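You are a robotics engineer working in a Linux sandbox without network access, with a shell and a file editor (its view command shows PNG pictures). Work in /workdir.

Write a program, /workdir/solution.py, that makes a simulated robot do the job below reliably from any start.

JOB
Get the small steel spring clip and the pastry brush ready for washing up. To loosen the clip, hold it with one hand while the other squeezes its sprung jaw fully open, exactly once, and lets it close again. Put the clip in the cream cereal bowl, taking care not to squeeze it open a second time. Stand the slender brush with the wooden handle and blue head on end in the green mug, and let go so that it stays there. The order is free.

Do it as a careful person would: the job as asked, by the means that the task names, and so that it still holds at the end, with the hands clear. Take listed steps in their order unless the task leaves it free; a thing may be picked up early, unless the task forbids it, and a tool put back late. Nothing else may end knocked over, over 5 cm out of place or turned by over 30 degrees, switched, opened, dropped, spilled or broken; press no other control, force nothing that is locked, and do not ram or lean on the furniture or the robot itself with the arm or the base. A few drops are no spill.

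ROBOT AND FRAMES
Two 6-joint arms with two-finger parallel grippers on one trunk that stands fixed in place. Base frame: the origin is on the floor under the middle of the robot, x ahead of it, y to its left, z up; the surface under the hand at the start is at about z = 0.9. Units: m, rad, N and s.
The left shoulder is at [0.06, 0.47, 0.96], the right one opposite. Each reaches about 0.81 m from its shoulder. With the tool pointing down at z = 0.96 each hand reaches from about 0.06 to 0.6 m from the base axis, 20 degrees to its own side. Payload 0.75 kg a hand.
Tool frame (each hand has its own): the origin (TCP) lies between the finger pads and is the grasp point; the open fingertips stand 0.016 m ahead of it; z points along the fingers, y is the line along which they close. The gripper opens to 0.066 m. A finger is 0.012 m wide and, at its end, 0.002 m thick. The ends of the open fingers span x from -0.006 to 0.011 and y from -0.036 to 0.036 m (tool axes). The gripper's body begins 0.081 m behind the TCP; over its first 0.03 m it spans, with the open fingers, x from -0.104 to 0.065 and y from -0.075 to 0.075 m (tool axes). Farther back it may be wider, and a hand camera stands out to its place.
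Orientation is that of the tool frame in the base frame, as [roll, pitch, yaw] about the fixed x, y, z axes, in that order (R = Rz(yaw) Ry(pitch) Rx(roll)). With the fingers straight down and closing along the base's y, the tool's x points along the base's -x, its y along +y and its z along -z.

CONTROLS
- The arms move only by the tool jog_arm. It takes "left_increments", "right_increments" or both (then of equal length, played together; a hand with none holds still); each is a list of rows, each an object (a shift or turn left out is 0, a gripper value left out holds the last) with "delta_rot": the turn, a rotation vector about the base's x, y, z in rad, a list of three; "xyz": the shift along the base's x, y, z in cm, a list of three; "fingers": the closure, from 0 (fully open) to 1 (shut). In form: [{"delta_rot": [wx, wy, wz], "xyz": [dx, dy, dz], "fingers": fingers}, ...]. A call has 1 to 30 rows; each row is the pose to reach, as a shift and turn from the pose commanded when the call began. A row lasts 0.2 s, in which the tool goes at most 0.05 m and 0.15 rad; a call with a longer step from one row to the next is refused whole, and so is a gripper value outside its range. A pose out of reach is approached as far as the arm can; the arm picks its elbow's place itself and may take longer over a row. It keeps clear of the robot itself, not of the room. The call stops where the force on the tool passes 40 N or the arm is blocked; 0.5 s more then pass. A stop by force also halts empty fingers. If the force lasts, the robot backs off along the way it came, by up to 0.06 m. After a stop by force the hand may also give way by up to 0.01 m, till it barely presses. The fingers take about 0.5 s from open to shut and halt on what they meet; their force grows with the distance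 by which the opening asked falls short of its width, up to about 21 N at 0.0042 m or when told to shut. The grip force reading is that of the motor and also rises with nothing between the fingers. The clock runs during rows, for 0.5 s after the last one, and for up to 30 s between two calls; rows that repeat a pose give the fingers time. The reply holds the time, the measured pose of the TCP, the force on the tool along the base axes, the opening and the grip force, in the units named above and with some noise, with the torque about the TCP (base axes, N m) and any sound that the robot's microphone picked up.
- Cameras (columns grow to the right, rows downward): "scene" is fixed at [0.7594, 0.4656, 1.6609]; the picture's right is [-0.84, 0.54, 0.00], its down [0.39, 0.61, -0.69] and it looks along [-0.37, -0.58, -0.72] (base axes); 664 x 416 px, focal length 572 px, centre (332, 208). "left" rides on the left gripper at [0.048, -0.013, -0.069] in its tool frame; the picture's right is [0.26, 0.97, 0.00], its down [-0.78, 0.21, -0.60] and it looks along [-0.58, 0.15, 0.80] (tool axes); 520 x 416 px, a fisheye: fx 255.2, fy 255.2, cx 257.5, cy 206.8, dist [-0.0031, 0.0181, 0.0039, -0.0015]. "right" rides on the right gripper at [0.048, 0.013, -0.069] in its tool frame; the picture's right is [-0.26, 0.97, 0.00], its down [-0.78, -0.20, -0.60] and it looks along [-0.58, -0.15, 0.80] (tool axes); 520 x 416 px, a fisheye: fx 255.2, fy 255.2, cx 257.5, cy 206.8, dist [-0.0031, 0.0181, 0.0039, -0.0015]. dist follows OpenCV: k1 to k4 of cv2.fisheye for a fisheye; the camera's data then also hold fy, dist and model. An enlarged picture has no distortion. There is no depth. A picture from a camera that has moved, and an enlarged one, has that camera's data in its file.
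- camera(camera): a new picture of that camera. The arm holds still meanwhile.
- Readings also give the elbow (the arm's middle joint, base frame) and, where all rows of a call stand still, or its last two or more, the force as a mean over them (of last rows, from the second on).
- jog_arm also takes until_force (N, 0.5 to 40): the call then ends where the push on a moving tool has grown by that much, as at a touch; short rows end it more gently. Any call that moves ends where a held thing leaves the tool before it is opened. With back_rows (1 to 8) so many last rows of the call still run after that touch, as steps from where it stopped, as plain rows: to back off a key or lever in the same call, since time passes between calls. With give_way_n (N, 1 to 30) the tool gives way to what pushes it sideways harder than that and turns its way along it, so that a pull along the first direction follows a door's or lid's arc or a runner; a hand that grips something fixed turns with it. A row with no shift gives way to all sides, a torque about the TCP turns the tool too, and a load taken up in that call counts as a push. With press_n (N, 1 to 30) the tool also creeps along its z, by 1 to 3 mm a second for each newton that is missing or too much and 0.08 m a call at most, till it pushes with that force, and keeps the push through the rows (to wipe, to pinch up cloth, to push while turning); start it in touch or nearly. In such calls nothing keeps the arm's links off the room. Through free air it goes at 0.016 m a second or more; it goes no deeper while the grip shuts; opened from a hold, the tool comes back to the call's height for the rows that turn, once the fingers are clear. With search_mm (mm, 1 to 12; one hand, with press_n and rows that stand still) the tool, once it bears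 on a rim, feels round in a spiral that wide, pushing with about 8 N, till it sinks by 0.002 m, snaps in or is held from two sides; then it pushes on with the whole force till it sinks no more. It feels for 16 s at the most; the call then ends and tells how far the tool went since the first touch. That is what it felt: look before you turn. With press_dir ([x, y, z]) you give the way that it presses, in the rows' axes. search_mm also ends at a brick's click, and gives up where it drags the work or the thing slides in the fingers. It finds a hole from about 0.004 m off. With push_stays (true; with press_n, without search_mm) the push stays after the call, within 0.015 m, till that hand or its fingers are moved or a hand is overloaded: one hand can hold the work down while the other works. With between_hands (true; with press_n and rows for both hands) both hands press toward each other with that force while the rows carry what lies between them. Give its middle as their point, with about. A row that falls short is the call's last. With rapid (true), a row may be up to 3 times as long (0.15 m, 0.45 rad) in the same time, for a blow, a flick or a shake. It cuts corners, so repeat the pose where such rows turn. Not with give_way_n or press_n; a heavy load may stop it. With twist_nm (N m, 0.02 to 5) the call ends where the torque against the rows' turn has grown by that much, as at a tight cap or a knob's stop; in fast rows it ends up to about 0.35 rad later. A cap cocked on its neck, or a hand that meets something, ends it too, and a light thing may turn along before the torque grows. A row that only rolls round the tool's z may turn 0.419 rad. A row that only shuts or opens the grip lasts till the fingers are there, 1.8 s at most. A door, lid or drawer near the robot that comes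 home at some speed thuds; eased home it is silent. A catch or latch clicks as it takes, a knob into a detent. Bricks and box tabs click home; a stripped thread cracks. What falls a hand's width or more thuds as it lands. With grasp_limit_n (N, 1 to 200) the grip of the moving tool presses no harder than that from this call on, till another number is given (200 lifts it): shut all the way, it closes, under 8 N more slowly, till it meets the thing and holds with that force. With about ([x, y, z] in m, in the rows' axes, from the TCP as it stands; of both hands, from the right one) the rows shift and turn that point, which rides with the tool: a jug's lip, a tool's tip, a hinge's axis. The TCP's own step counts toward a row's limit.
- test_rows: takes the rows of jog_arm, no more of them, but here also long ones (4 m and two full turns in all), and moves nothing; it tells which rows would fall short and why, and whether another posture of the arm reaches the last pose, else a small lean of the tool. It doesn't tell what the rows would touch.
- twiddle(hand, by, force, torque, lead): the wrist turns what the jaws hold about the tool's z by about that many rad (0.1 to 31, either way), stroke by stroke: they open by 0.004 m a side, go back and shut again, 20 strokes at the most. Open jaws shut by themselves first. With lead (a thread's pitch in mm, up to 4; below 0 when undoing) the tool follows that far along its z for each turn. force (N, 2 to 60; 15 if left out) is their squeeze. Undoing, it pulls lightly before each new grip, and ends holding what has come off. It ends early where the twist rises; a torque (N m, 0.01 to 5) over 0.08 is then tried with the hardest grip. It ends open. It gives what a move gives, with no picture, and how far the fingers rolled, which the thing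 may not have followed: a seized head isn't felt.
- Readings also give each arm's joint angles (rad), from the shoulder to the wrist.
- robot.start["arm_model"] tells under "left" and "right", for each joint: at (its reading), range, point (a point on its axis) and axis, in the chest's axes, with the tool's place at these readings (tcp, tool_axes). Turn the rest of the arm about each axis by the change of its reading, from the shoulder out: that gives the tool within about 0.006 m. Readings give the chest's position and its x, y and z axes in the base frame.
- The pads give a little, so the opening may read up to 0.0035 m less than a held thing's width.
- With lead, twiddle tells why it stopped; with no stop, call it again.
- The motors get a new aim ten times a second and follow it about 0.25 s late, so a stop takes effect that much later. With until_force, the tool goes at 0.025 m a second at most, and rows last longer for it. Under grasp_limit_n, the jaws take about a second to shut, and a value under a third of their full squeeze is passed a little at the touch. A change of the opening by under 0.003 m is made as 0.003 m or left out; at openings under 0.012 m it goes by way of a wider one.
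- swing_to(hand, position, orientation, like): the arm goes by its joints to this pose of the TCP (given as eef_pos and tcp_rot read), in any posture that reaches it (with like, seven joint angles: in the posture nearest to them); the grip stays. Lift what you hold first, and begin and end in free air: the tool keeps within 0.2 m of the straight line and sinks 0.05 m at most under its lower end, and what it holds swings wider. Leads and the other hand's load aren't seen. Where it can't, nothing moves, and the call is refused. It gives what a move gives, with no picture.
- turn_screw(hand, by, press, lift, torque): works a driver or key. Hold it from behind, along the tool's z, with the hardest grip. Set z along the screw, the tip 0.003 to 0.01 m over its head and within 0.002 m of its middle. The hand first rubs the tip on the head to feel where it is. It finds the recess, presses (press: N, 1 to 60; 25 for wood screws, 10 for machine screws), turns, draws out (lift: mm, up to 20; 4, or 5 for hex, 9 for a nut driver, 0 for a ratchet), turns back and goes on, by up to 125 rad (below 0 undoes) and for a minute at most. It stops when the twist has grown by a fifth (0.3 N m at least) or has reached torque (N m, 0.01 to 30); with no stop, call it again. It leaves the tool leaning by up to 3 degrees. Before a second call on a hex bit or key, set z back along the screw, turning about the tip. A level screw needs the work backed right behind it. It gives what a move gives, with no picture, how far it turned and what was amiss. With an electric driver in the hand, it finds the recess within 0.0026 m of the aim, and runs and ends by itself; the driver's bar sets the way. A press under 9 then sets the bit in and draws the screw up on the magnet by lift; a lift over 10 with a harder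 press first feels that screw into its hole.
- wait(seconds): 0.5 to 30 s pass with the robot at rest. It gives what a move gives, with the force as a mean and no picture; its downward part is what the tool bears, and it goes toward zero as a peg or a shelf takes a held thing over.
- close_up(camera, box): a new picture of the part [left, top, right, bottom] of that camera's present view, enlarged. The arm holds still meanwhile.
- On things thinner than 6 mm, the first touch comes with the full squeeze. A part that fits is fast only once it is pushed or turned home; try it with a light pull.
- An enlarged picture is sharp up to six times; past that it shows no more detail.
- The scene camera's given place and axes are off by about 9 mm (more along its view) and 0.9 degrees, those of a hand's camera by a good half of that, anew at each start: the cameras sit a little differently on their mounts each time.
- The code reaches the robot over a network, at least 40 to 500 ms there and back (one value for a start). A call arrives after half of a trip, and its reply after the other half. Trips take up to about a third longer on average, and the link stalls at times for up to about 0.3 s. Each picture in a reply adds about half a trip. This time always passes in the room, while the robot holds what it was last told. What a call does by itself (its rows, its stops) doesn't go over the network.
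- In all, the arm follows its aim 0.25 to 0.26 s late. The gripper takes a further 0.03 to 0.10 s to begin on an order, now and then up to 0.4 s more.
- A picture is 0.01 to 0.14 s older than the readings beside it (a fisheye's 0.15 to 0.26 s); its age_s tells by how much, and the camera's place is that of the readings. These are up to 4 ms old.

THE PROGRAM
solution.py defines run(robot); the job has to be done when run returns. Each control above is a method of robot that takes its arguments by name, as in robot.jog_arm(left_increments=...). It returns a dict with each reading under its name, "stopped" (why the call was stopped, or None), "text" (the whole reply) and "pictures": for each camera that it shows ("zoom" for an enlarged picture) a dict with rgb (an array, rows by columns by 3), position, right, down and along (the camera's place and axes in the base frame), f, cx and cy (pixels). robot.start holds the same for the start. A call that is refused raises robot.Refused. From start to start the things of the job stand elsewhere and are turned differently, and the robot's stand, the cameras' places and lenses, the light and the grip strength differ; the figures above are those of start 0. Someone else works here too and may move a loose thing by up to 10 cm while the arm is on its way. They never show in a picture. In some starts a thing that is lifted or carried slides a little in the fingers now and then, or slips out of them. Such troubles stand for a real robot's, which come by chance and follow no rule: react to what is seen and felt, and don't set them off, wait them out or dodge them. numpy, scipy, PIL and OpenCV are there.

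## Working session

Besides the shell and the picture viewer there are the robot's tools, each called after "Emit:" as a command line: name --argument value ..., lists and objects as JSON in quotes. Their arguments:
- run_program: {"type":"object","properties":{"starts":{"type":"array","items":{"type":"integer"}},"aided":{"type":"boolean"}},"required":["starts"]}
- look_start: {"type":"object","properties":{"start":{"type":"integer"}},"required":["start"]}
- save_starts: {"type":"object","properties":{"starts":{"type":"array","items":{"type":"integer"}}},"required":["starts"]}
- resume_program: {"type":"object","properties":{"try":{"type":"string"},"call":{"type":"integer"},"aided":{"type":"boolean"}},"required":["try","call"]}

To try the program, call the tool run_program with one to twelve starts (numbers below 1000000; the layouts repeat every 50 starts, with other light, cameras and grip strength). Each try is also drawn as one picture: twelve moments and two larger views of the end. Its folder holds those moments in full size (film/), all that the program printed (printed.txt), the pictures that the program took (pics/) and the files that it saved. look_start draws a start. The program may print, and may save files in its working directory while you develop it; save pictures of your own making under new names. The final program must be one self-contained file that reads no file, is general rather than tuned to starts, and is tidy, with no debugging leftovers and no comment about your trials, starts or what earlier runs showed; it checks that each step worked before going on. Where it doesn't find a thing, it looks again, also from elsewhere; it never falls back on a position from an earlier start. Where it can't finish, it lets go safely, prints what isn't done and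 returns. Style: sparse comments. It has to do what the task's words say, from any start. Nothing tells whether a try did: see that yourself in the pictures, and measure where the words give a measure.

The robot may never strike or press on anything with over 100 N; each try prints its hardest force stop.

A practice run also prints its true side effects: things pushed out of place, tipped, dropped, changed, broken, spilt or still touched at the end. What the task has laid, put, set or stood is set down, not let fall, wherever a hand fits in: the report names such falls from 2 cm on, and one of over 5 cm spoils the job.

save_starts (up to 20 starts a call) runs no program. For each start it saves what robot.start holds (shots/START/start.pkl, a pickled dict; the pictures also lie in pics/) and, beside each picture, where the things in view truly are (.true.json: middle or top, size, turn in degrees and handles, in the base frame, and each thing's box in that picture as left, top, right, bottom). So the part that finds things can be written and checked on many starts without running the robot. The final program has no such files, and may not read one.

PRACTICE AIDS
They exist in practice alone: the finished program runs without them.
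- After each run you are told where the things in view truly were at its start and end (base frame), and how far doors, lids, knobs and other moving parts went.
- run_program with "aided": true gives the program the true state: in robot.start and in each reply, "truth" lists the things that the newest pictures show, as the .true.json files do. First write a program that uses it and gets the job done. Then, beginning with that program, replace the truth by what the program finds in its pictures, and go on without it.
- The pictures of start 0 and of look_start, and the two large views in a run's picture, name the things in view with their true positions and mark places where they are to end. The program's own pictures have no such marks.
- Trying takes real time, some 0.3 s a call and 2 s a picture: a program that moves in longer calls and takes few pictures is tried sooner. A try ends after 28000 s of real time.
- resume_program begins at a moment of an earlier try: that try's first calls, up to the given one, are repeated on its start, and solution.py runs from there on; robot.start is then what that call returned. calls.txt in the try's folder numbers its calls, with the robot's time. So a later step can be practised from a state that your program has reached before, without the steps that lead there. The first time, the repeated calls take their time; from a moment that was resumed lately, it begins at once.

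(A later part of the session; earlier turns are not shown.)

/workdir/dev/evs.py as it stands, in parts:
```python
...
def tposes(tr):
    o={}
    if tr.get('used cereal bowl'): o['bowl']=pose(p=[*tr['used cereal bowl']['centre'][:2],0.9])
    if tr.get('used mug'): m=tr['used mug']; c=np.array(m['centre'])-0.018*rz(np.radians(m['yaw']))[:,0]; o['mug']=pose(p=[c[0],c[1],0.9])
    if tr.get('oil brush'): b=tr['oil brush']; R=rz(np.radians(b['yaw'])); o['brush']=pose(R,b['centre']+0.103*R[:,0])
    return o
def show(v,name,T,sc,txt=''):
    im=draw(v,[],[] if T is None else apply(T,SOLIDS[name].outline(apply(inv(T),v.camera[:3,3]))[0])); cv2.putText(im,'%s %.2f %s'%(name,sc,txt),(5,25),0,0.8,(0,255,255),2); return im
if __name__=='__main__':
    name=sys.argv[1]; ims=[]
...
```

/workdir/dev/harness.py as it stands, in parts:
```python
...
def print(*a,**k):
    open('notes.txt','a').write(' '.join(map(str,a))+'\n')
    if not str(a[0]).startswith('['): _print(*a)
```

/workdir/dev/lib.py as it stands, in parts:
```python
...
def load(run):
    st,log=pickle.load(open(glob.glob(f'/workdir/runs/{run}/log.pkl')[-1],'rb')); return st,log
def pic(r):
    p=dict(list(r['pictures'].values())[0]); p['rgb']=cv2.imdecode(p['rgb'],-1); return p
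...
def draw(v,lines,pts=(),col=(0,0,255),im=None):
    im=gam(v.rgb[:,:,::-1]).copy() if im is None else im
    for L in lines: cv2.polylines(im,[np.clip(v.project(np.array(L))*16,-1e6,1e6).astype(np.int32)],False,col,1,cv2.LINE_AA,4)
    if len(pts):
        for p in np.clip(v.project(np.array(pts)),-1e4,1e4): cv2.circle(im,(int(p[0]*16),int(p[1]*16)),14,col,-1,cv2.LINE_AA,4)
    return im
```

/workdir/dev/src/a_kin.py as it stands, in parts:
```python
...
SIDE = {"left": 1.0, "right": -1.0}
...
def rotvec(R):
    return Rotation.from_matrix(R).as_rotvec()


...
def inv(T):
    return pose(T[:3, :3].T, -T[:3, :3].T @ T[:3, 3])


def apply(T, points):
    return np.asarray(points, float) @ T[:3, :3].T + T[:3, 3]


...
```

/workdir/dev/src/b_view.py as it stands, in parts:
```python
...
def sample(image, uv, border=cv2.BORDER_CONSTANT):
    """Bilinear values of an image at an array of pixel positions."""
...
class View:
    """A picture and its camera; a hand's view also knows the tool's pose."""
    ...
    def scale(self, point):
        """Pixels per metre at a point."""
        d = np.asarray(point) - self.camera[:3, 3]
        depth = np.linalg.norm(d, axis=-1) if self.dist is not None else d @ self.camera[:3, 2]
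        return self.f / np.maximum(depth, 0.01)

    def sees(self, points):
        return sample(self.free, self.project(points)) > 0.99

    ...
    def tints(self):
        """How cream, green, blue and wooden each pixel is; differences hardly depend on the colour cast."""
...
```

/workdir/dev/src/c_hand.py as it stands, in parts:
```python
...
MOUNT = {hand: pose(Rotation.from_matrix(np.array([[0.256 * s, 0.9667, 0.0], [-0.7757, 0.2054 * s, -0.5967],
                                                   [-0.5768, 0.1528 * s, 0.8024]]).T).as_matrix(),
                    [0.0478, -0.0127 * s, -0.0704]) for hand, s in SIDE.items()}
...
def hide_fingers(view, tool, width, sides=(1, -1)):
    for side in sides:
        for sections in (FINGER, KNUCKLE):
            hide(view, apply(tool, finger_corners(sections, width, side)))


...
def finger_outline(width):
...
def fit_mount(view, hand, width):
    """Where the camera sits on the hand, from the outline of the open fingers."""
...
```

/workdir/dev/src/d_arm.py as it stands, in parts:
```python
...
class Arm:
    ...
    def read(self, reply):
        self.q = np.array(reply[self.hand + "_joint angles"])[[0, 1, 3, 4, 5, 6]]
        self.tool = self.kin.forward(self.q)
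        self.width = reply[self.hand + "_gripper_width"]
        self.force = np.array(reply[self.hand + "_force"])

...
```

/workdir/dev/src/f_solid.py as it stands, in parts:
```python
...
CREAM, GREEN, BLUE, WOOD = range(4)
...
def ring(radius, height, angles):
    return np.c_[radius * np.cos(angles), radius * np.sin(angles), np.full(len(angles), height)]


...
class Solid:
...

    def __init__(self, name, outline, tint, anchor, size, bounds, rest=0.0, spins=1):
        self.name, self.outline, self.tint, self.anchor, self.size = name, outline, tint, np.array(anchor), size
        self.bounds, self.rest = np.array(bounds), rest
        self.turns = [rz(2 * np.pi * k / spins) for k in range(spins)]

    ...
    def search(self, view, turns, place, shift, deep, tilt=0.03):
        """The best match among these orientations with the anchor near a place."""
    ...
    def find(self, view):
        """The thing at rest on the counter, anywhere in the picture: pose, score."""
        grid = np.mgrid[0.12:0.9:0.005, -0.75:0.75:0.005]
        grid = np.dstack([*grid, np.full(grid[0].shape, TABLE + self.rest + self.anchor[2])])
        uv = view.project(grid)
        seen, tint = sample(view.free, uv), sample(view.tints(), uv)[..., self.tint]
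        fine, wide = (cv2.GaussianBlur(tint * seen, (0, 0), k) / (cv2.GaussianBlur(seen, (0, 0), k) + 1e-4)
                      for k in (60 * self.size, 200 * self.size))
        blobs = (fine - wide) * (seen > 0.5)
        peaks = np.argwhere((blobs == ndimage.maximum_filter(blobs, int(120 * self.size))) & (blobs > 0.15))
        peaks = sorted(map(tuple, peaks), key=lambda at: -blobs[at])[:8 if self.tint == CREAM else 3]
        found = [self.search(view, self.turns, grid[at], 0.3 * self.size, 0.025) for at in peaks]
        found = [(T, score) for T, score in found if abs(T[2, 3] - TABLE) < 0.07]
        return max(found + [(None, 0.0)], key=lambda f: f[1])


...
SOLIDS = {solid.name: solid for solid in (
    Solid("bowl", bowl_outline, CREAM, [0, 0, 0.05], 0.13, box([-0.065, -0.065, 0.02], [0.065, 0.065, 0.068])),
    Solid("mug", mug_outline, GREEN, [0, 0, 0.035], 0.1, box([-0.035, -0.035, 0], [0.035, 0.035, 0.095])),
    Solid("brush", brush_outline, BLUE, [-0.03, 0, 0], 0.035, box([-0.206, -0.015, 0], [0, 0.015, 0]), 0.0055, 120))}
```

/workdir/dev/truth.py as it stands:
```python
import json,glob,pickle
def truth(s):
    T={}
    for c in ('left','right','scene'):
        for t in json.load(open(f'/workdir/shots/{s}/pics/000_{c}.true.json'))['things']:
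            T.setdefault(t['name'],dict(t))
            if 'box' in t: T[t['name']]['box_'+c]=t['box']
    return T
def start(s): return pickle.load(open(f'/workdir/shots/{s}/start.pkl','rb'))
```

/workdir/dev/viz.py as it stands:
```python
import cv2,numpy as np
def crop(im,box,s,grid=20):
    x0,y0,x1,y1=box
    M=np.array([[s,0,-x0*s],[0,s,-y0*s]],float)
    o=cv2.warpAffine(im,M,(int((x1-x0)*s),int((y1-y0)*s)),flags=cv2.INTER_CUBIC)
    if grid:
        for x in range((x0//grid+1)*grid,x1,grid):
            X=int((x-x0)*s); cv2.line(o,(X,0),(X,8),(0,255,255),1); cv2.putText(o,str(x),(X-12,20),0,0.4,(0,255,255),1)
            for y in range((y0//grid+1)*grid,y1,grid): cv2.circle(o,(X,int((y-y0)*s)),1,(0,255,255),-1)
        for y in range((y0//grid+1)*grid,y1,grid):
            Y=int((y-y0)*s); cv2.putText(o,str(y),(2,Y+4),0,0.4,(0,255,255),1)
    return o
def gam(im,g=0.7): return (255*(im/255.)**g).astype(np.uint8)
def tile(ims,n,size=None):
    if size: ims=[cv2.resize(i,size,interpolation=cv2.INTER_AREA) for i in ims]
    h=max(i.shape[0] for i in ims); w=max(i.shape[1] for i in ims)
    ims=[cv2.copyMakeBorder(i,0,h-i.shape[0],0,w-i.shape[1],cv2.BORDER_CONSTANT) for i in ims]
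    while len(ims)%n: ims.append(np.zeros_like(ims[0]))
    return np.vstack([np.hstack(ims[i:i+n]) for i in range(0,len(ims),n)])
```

View /workdir/dev/v.png

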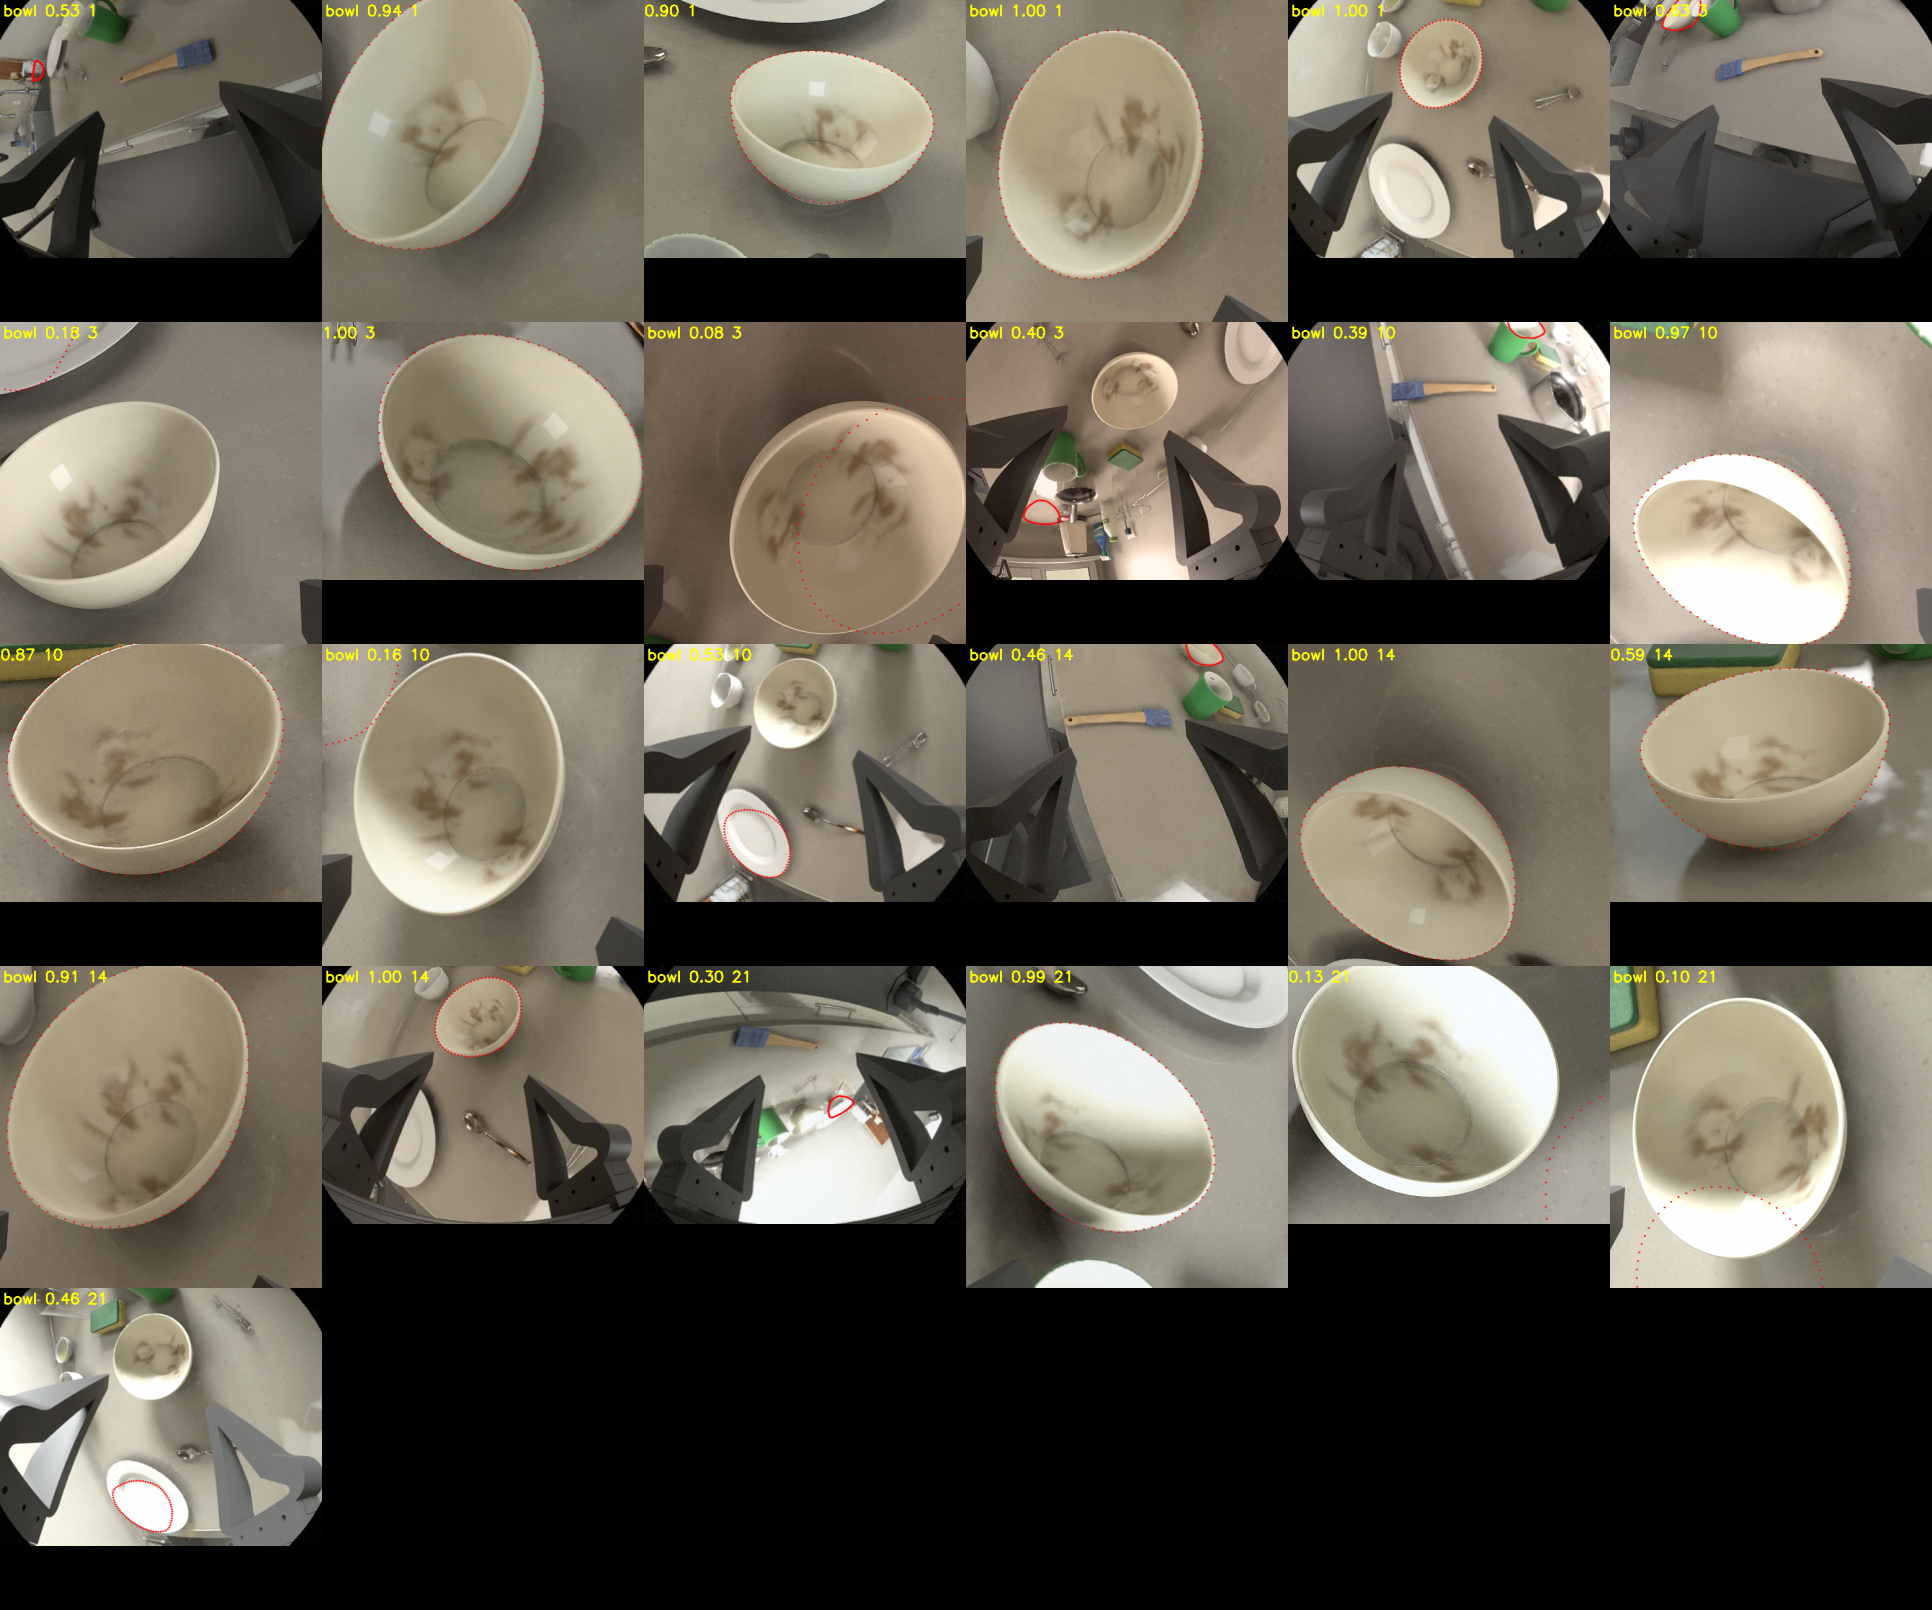

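```bash
cd /workdir/dev; python - <<'E'
s=open('src/f_solid.py').read()
a=s.index('        fine, wide = ('); b=s.index('        found = [(T, score)')
s=s[:a]+'''        spots = 0
        for way in ring(200, 0, np.arange(24) * np.pi / 12)[:, :2]:
            inner, outer = (np.rint(r * way).astype(int) for r in self.radii)
            spots += (np.tanh(np.roll(tint, inner, (0, 1)) - np.roll(tint, outer, (0, 1)))
                      * np.roll(seen, inner, (0, 1)) * np.roll(seen, outer, (0, 1)) / 24)
        spots = cv2.GaussianBlur(spots, (0, 0), 1.0)
        peaks = np.argwhere((spots == ndimage.maximum_filter(spots, 9)) & (spots > 0.15))
        found = [self.search(view, self.turns, grid[at], 0.4 * self.radii[1], 0.025)
                 for at in sorted(map(tuple, peaks), key=lambda at: -spots[at])[:4]]
'''+s[b:]
s=s.replace("sample(view.tints(), uv)[..., self.tint]","sample(view.tints(), uv)[..., self.tint] / (1 if self.tint == CREAM else 3)")
s=s.replace("anchor, size, bounds","anchor, radii, bounds").replace("self.size = name, outline, tint, np.array(anchor), size","self.radii = name, outline, tint, np.array(anchor), radii")
s=s.replace("[0, 0, 0.05], 0.13,","[0, 0, 0.062], (0.064, 0.088),").replace("[0, 0, 0.035], 0.1,","[0, 0, 0.025], (0.015, 0.075),").replace("0], 0.035, box","0], (0.01, 0.04), box")
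open('src/f_solid.py','w').write(s)
E
head -2 ../runs/008_start{14,21}/notes.txt; python evs.py bowl; python evs.py mug; cp v.png m0.png; python evs.py brush; cp v.png m1.png
cat > t.py <<'E'
from lib import *
ims=[]
for s in (1,3,10,14,21):
    st,log=load(f'008_start{s}')
    for n,k,r in log[:6]:
        if n=='close_up':
            h=k['camera']; v=View(pic(r)); m,a=fit_mount(v,h,0.0659); m2,a2=fit_mount(View(st['pictures'][h]),h,0.0659)
            print(s,h,a,1e3*(m-MOUNT[h])[:3,3],np.degrees(rotvec(m[:3,:3]@MOUNT[h][:3,:3].T)),a2,1e3*(m2-MOUNT[h])[:3,3]); v.camera=m
            ims.append(draw(v,[],finger_outline(0.0659)[0]))
cv2.imwrite('v.png',tile(ims,5,(390,390)))
E
python t.py
```

```text
==> ../runs/008_start14/notes.txt <==
[2 3s] True
[5 8s] True

==> ../runs/008_start21/notes.txt <==
[2 3s] True
[5 7s] True
1 wide 0.51 (array([-7.35, -0.7 , 27.26]), array([ 0.92,  0.01, -0.88])) 0.1s
1 bowl 0.94 (array([-3.39, -2.55, 19.81]), array([ 1.22, -1.21,  0.59])) 0.1s
1 sbowl 0.90 (array([  3.36, -14.11,   6.38]), array([ 0.46, -0.15,  3.07])) 0.1s
1 bowl 1.00 (array([-4.4 , -0.74,  4.36]), array([-3.76,  3.32, -0.72])) 0.1s
1 wide 1.00 (array([-4.23, -0.96,  4.86]), array([-3.09,  2.84,  0.55])) 0.1s
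3 wide 0.63 (array([-20.  ,   1.24,  15.8 ]), array([-1.25, -2.05, -1.22])) 0.1s
3 bowl 0.95 (array([-16.66,  16.57,   9.32]), array([-1.53, -3.84, -8.83])) 0.2s
3 sbowl 1.00 (array([13.32, -7.05, -1.21]), array([-1.21, -1.33, -3.65])) 0.2s
3 bowl 0.93 (array([2.74, 7.02, 1.26]), array([ 1.97, -0.69, -1.27])) 0.1s
3 wide 0.99 (array([2.32, 6.54, 1.52]), array([ 1.63, -0.71,  0.56])) 0.2s
10 wide 0.32 (array([   5.07, -210.93,   21.03]), array([ 0.63,  0.96, -0.84])) 0.2s
10 bowl 0.97 (array([-4.58,  9.65, 11.54]), array([ 0.55, -1.5 ,  0.22])) 0.1s
10 sbowl 0.88 (array([ 9.  , -3.47, -4.46]), array([-0.35, -0.38,  2.82])) 0.1s
10 bowl 0.94 (array([-7.11, -6.27, 10.94]), array([-6.78,  2.33,  0.05])) 0.1s
10 wide 0.92 (array([-7.47, -6.17, 12.75]), array([-5.55,  2.5 , -0.19])) 0.2s
14 wide 0.59 (array([ -5.16, -12.27,   7.9 ]), array([-0.42, -0.99, -0.99])) 0.2s
14 bowl 1.00 (array([3.17, 3.31, 7.91]), array([-0.47, -2.45, -3.16])) 0.1s
14 sbowl 0.58 (array([2.71, 3.67, 8.32]), array([-1.3 , -0.74,  1.55])) 0.2s
14 bowl 0.98 (array([-1.71, -4.79, 11.84]), array([-5.75,  2.26, -2.2 ])) 0.2s
14 wide 1.00 (array([-2.25, -4.33, 12.48]), array([-5.02,  2.18,  0.31])) 0.1s
21 wide 0.42 (array([207.4 , 233.83,  -0.35]), array([-0.2 , -1.16, -0.08])) 0.3s
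21 bowl 0.50 (array([-25.47,   6.97, -35.64]), array([ 0.4 , -0.78,  2.39])) 0.2s
21 sbowl 0.94 (array([-14.79,  -3.34, -15.77]), array([-0.02,  1.26, -1.55])) 0.1s
21 bowl 0.95 (array([ 2.85,  1.6 , -1.35]), array([-1.  , -0.62, -0.29])) 0.1s
21 wide 0.98 (array([ 2.59,  1.15, -0.2 ]), array([-0.44, -0.7 , -0.11])) 0.2s
1 wide 0.97 (array([ 9.26,  8.65, 10.51]), array([0.34, 0.6 , 0.76])) 0.2s
1 mug 0.95 (array([-0.91,  2.63, 23.7 ]), array([ 1.15, -1.4 ,  1.51])) 0.1s
1 mug 0.00 None 0.0s
1 smug 0.19 (array([34.28, 48.72, 12.18]), array([ 0.96,  1.3 , -0.92])) 0.0s
1 wide 0.54 (array([ -0.96, -20.23,  13.1 ]), array([0.08, 0.22, 0.03])) 0.1s
1 mug 0.92 (array([11.27,  6.49, 12.85]), array([-4.47,  4.25,  0.82])) 0.0s
3 wide 0.92 (array([ 2.91, 21.05,  5.63]), array([-2.67, -3.19, -0.68])) 0.1s
3 mug 0.92 (array([ 2.9 ,  5.03, 16.97]), array([-1.14, -4.18, -2.58])) 0.1s
3 mug 0.90 (array([ 2.86,  7.15, 15.23]), array([-0.96, -3.87,  3.34])) 0.1s
3 smug 0.93 (array([16.75, -7.9 ,  0.48]), array([ 0.41, -0.58, -0.16])) 0.0s
3 wide 0.69 (array([-1.92,  8.34, -9.17]), array([1.12, 0.54, 0.05])) 0.2s
3 mug 0.88 (array([ 0.38,  4.55, -3.05]), array([ 1.99, -1.8 ,  0.95])) 0.1s
10 wide 0.92 (array([15.83,  9.5 , 12.12]), array([-0.63, -2.78,  0.86])) 0.1s
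10 mug 0.91 (array([-1.43, 11.7 , 10.04]), array([ 2.53, -1.96, -0.97])) 0.1s
10 mug 0.37 (array([  3.02,   7.98, -33.55]), array([1.47, 0.18, 0.13])) 0.1s
10 smug 0.95 (array([11.38, -4.27, -4.06]), array([-0.05,  0.05, -2.66])) 0.1s
10 wide 0.48 (array([ -8.95, -29.48,  10.44]), array([0.08, 0.18, 0.06])) 0.1s
10 mug 0.92 (array([14.79, 12.65, 23.57]), array([-5.43,  3.11, -1.65])) 0.1s
14 wide 0.93 (array([ 9.95, -5.82, -0.71]), array([-2.22, -1.62, -1.72])) 0.1s
14 mug 0.96 (array([7.99, 1.34, 6.77]), array([-0.12, -3.15, -0.38])) 0.1s
14 mug 0.08 (array([-39.56, -21.43, -14.42]), array([ 0.02, -0.02, -0.  ])) 0.0s
14 smug 0.98 (array([0.91, 1.28, 5.89]), array([ 0.05, -0.58,  1.49])) 0.1s
14 wide 0.51 (array([ 12.29, -46.75,   6.93]), array([-0.08,  0.72, -0.4 ])) 0.0s
14 mug 0.82 (array([ 6.87,  5.2 , 16.14]), array([-4.81,  3.59,  2.34])) 0.1s
21 wide 0.75 (array([71.05, 10.92, 11.24]), array([-5.78, -2.4 , -0.69])) 0.1s
21 mug 0.82 (array([  4.21, -22.95, -16.79]), array([-8.37, -3.47,  1.01])) 0.1s
21 mug 0.19 (array([ 62.43, -77.01, -35.63]), array([ 0.34, -0.21,  0.08])) 0.1s
21 smug 0.80 (array([-12.79,  -5.87,  -6.08]), array([-0.17,  1.04,  0.07])) 0.0s
21 wide 0.68 (array([ 10.86,  -5.7 , -10.87]), array([-0.64,  1.41, -0.08])) 0.1s
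21 mug 0.89 (array([-6.67,  2.46, -1.36]), array([-0.82,  0.65,  2.18])) 0.1s
1 brush 0.99 (array([-4.74,  1.45, 23.35]), array([ 1.07, -0.67, -0.5 ])) 0.5s
1 brush 0.99 (array([-4.72,  1.56, 20.86]), array([ 0.48, -0.45, -0.38])) 0.5s
1 brush 0.86 (array([-6.37, -5.08, 20.45]), array([ 0.46, -1.08,  0.31])) 0.5s
1 wide 0.99 (array([-6.76, -4.58, 21.18]), array([ 0.46, -0.81,  0.43])) 1.1s
1 sbrush 0.00 None 0.0s
1 wide 0.23 (array([354.6 , 158.23, -24.08]), array([-0.18, -0.18,  5.79])) 1.8s
3 brush 0.87 (array([19.37,  0.2 , -1.05]), array([ 0.04, -1.13, -0.32])) 0.5s
3 brush 0.91 (array([12.54,  0.6 , -2.08]), array([-0.7 , -0.85,  0.74])) 0.5s
3 brush 0.99 (array([-1.29,  0.6 , 18.19]), array([-1.63, -1.56,  2.42])) 0.8s
3 wide 0.98 (array([-1.05,  0.69, 18.13]), array([-1.33, -0.2 ,  2.8 ])) 1.4s
3 sbrush 0.87 (array([ 32.17, -13.87,  21.18]), array([-0.24, -0.74,  0.54])) 0.7s
3 wide 0.57 (array([ 467.39, -589.12,   -9.9 ]), array([ 1.37,  0.15, -4.5 ])) 2.5s
10 brush 0.93 (array([ 0.23, 10.72, 14.19]), array([-0.01, -2.08,  3.08])) 0.4s
10 brush 0.94 (array([-1.01,  6.67, 11.44]), array([ 0.05, -1.48,  2.54])) 0.4s
10 brush 0.86 (array([ 8.  , -4.51, 14.95]), array([ 1.09, -3.09,  0.42])) 0.5s
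10 wide 0.82 (array([ 7.97, -4.13, 14.61]), array([ 0.06, -2.7 ,  0.38])) 2.4s
10 sbrush 0.69 (array([17.84,  4.34,  4.21]), array([-1.59,  0.89,  0.52])) 0.5s
10 wide 0.20 (array([394.79, 215.85,  -5.12]), array([ -0.03,  -0.07, -53.43])) 2.0s
14 brush 0.95 (array([ 9.59, -1.91, 10.67]), array([0.  , 0.47, 1.75])) 0.5s
14 brush 0.92 (array([ 5.62, -1.89,  8.85]), array([-0.11, -0.52,  1.92])) 0.5s
14 brush 0.99 (array([ -0.45, -17.01,   8.27]), array([ 0.3 , -1.4 ,  0.88])) 0.5s
14 wide 0.95 (array([ -0.86, -18.05,  10.32]), array([0.92, 0.12, 1.72])) 2.1s
14 sbrush 0.78 (array([ 9.49, 38.61, 22.77]), array([-0.88,  1.3 , -4.68])) 0.6s
14 wide 0.11 (array([320.69, -20.82,  -6.59]), array([ 0.05, -0.15, 37.43])) 1.6s
21 brush 0.83 (array([ 36.53, -31.73,   2.71]), array([-2.99, -0.73, -2.43])) 0.7s
21 brush 0.91 (array([ 24.38, -19.5 ,  11.17]), array([-0.13, -0.47,  2.19])) 0.7s
21 brush 0.73 (array([ 29.14, -19.24,   3.01]), array([-5.09, -1.5 ,  0.58])) 0.6s
21 wide 0.90 (array([ 30.48, -18.63,   0.35]), array([-4.83, -1.12,  0.87])) 0.7s
21 sbrush 0.72 (array([-4.34, -8.33,  6.3 ]), array([ 1.37,  2.62, -1.92])) 0.7s
21 wide 0.15 (array([366.05,   6.22, -20.94]), array([ 0.34,  0.16, 70.19])) 2.6s
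1 left 0.9736842105263158 [ 4.54  1.97 -0.89] [-0.03 -0.03 -0.32] 1.0 [ 4.49  2.27 -0.74]
1 right 0.631578947368421 [-7.57 -1.45 12.58] [ 0.12 -0.07  0.19] 0.8421052631578947 [-7.51 -1.82 12.7 ]
3 left 0.8947368421052632 [ 1.2   4.97 -3.49] [-0.04 -0.11 -0.53] 0.9736842105263158 [ 1.14  5.39 -3.53]
3 right 0.9473684210526315 [-4.53 -0.77  1.84] [-0.23 -0.92  0.07] 0.9473684210526315 [-5.57 -0.48  1.41]
10 left 0.868421052631579 [-3.1   0.92  1.33] [-0.15 -0.47  0.52] 0.9736842105263158 [-3.55  1.26  1.17]
10 right 1.0 [ 6.89 -1.01 -6.28] [-0.49 -0.02  0.38] 1.0 [ 6.74 -0.87 -5.96]
14 left 1.0 [ 3.41  0.09 -9.27] [ 0.22 -0.05 -0.37] 0.9473684210526315 [ 3.42  0.67 -9.31]
14 right 0.7631578947368421 [-7.95 -3.59  6.29] [ 0.27 -0.18  0.14] 0.9736842105263158 [-8.05 -4.07  6.26]
21 left 0.8947368421052632 [ 0.67 -0.25 -0.85] [ 0.2  -0.14 -0.56] 1.0 [ 0.54 -0.01 -0.83]
21 right 1.0 [ 4.46 -2.63 -8.52] [ 0.14 -0.05  0.01] 1.0 [ 4.33 -2.88 -8.4 ]
```

View /workdir/dev/m0.png

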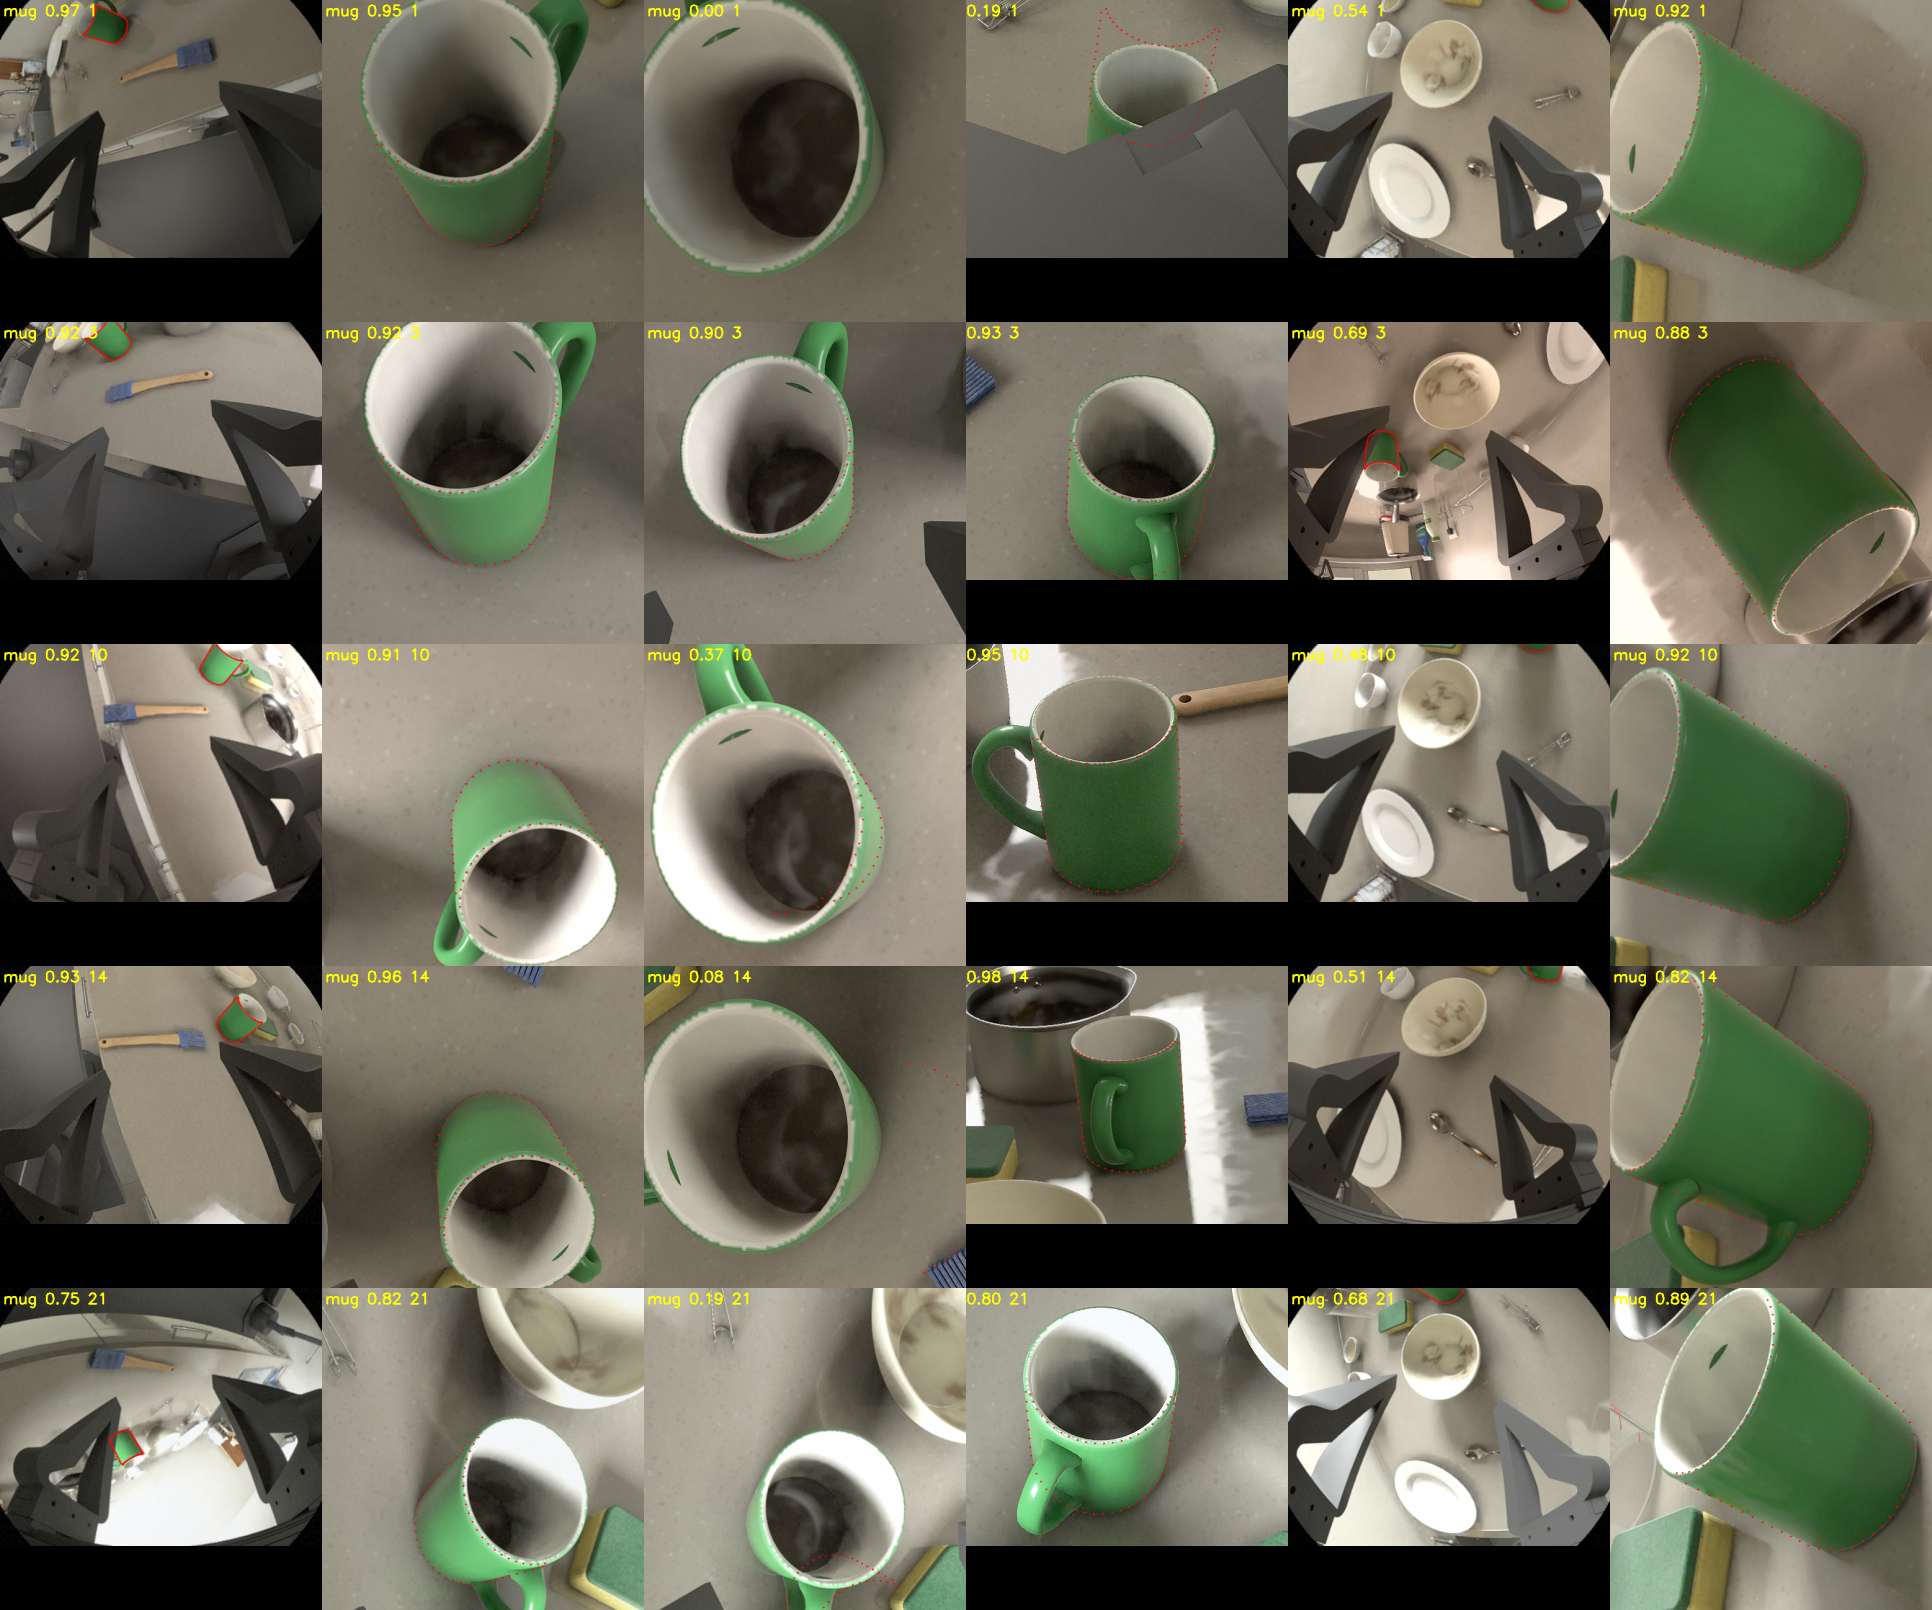

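View /workdir/dev/v.png

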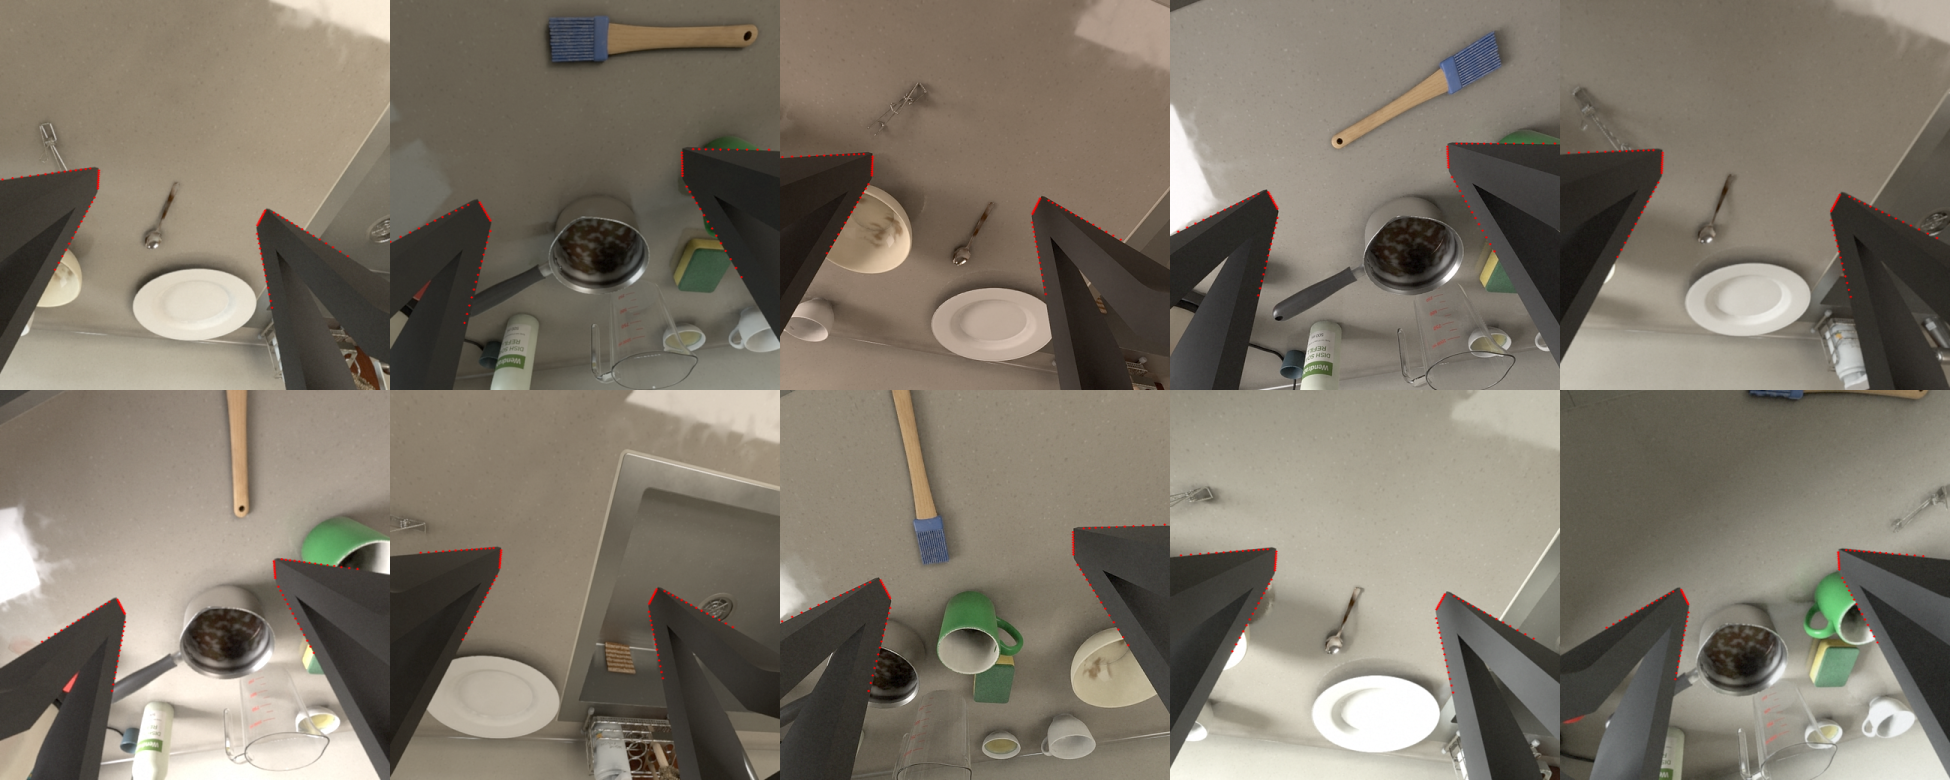

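```bash
cd /workdir/dev; cat > evall.py <<'E'
from evs import *
import os
def sviews(s):
    st=start(s); out={'scene':View(st['pictures']['scene'])}
    M=pickle.load(open('mounts.pkl','rb')) if os.path.exists('mounts.pkl') else {}
    for h in SIDE:
        v=View(st['pictures'][h])
        if (s,h) not in M: M[s,h]=fit_mount(v,h,0.0659); pickle.dump(M,open('mounts.pkl','wb'))
        v.tool=v.camera@inv(MOUNT[h]); v.camera=v.tool@M[s,h][0]; hide_fingers(v,v.tool,0.0659); out[h]=v
    return out
if __name__=='__main__':
    res=[]; ims=[]
    for s in range(50):
        P=tposes(truth(s))
        for c,v in sviews(s).items():
            for name in sys.argv[1:]:
                so=SOLIDS[name]; T,sc=so.find(v); m=so.bounds.mean(0)
                if name not in P: continue
                vis=v.sees(apply(P[name],so.outline(apply(inv(P[name]),v.camera[:3,3]))[0])).mean()
                ok=T is not None and np.linalg.norm(apply(T,m)-apply(P[name],m))<0.08
                res.append((name,c,ok,sc,vis,0 if T is None else v.scale(apply(T,m)),s))
                if (not ok and sc>0.55) or (vis>0.95 and (not ok or sc<0.65)): ims.append(show(v,name,T,sc,'%d %s %d'%(s,ok,res[-1][5])))
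    for name in sys.argv[1:]:
        for cs in (('scene',),('left','right')):
            r=[x for x in res if x[0]==name and x[1] in cs]
            print(name,cs,'vis',sum(x[4]>0.95 for x in r),'found',sum(x[4]>0.95 and x[2] and x[3]>0.65 for x in r),'any',sum(x[2] and x[3]>0.65 for x in r),'false',sorted([(round(x[3],2),int(x[5])) for x in r if not x[2]])[-6:])
    print(len(ims)); cv2.imwrite('v.png',tile([cv2.resize(i,None,fx=0.6,fy=0.6,interpolation=cv2.INTER_AREA) for i in ims[:35]],5))
E
time python evall.py bowl mug brush 2>&1 | sed 's/np.float64//g'; python -c "
import pickle; M=pickle.load(open('mounts.pkl','rb')); print(sorted(round(float(v[1]),2) for v in M.values())[:20])"
```

```text
Still running in the background as job /tmp/bash_jobs.1000/98deb90d6df3 (pid 2385).
```

View /workdir/dev/v.png

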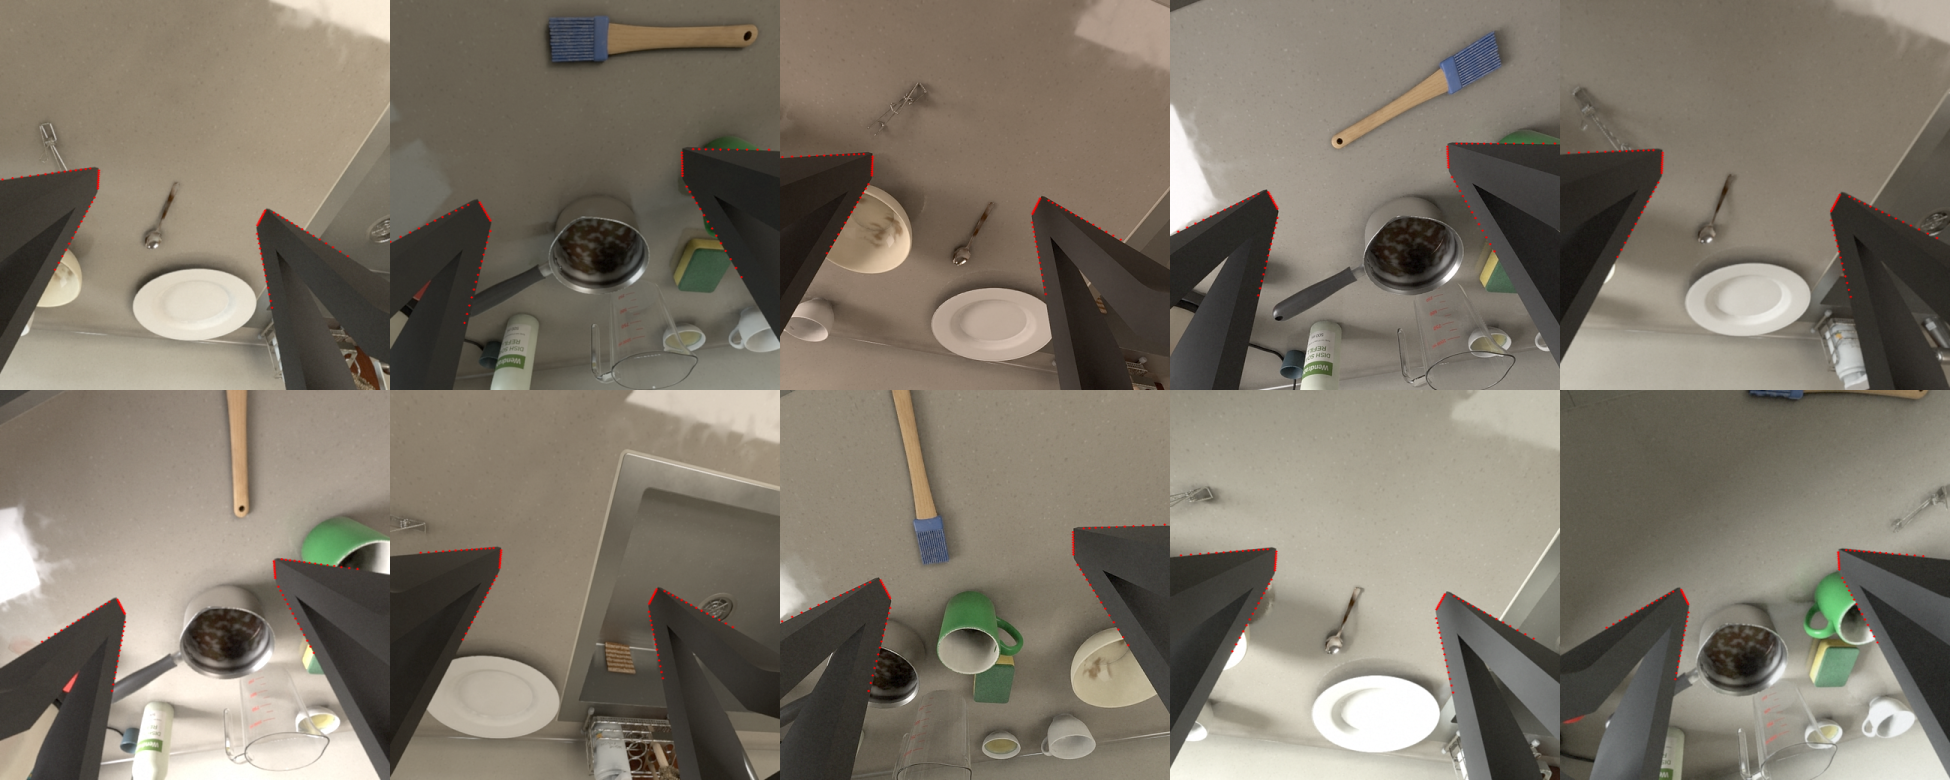

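```bash
cat /tmp/bash_jobs.1000/98deb90d6df3/std*
```

```text
real	10m36.471s
user	8m36.:00s
sys	1m59.559s
bowl ('scene',) vis 41 found 37 any 44 false [((0.29), 582), ((0.31), 412), ((0.34), 660), ((0.37), 414), ((0.38), 366)]
bowl ('left', 'right') vis 27 found 25 any 44 false [((0.52), 505), ((0.54), 367), ((0.55), 478), ((0.57), 524), ((0.59), 465), ((0.65), 399)]
mug ('scene',) vis 48 found 47 any 47 false [((0.95), 341)]
mug ('left', 'right') vis 33 found 33 any 34 false [((0.45), 409), ((0.45), 425), ((0.47), 356), ((0.47), 364), ((0.47), 370), ((0.47), 390)]
brush ('scene',) vis 50 found 47 any 47 false []
brush ('left', 'right') vis 52 found 49 any 63 false [((0.29), 325), ((0.31), 423), ((0.32), 347), ((0.38), 338), ((0.41), 340), ((0.52), 344)]
16
[0.76, 0.84, 0.87, 0.87, 0.89, 0.89, 0.89, 0.89, 0.89, 0.92, 0.92, 0.92, 0.92, 0.92, 0.92, 0.92, 0.92, 0.95, 0.95, 0.95]
```

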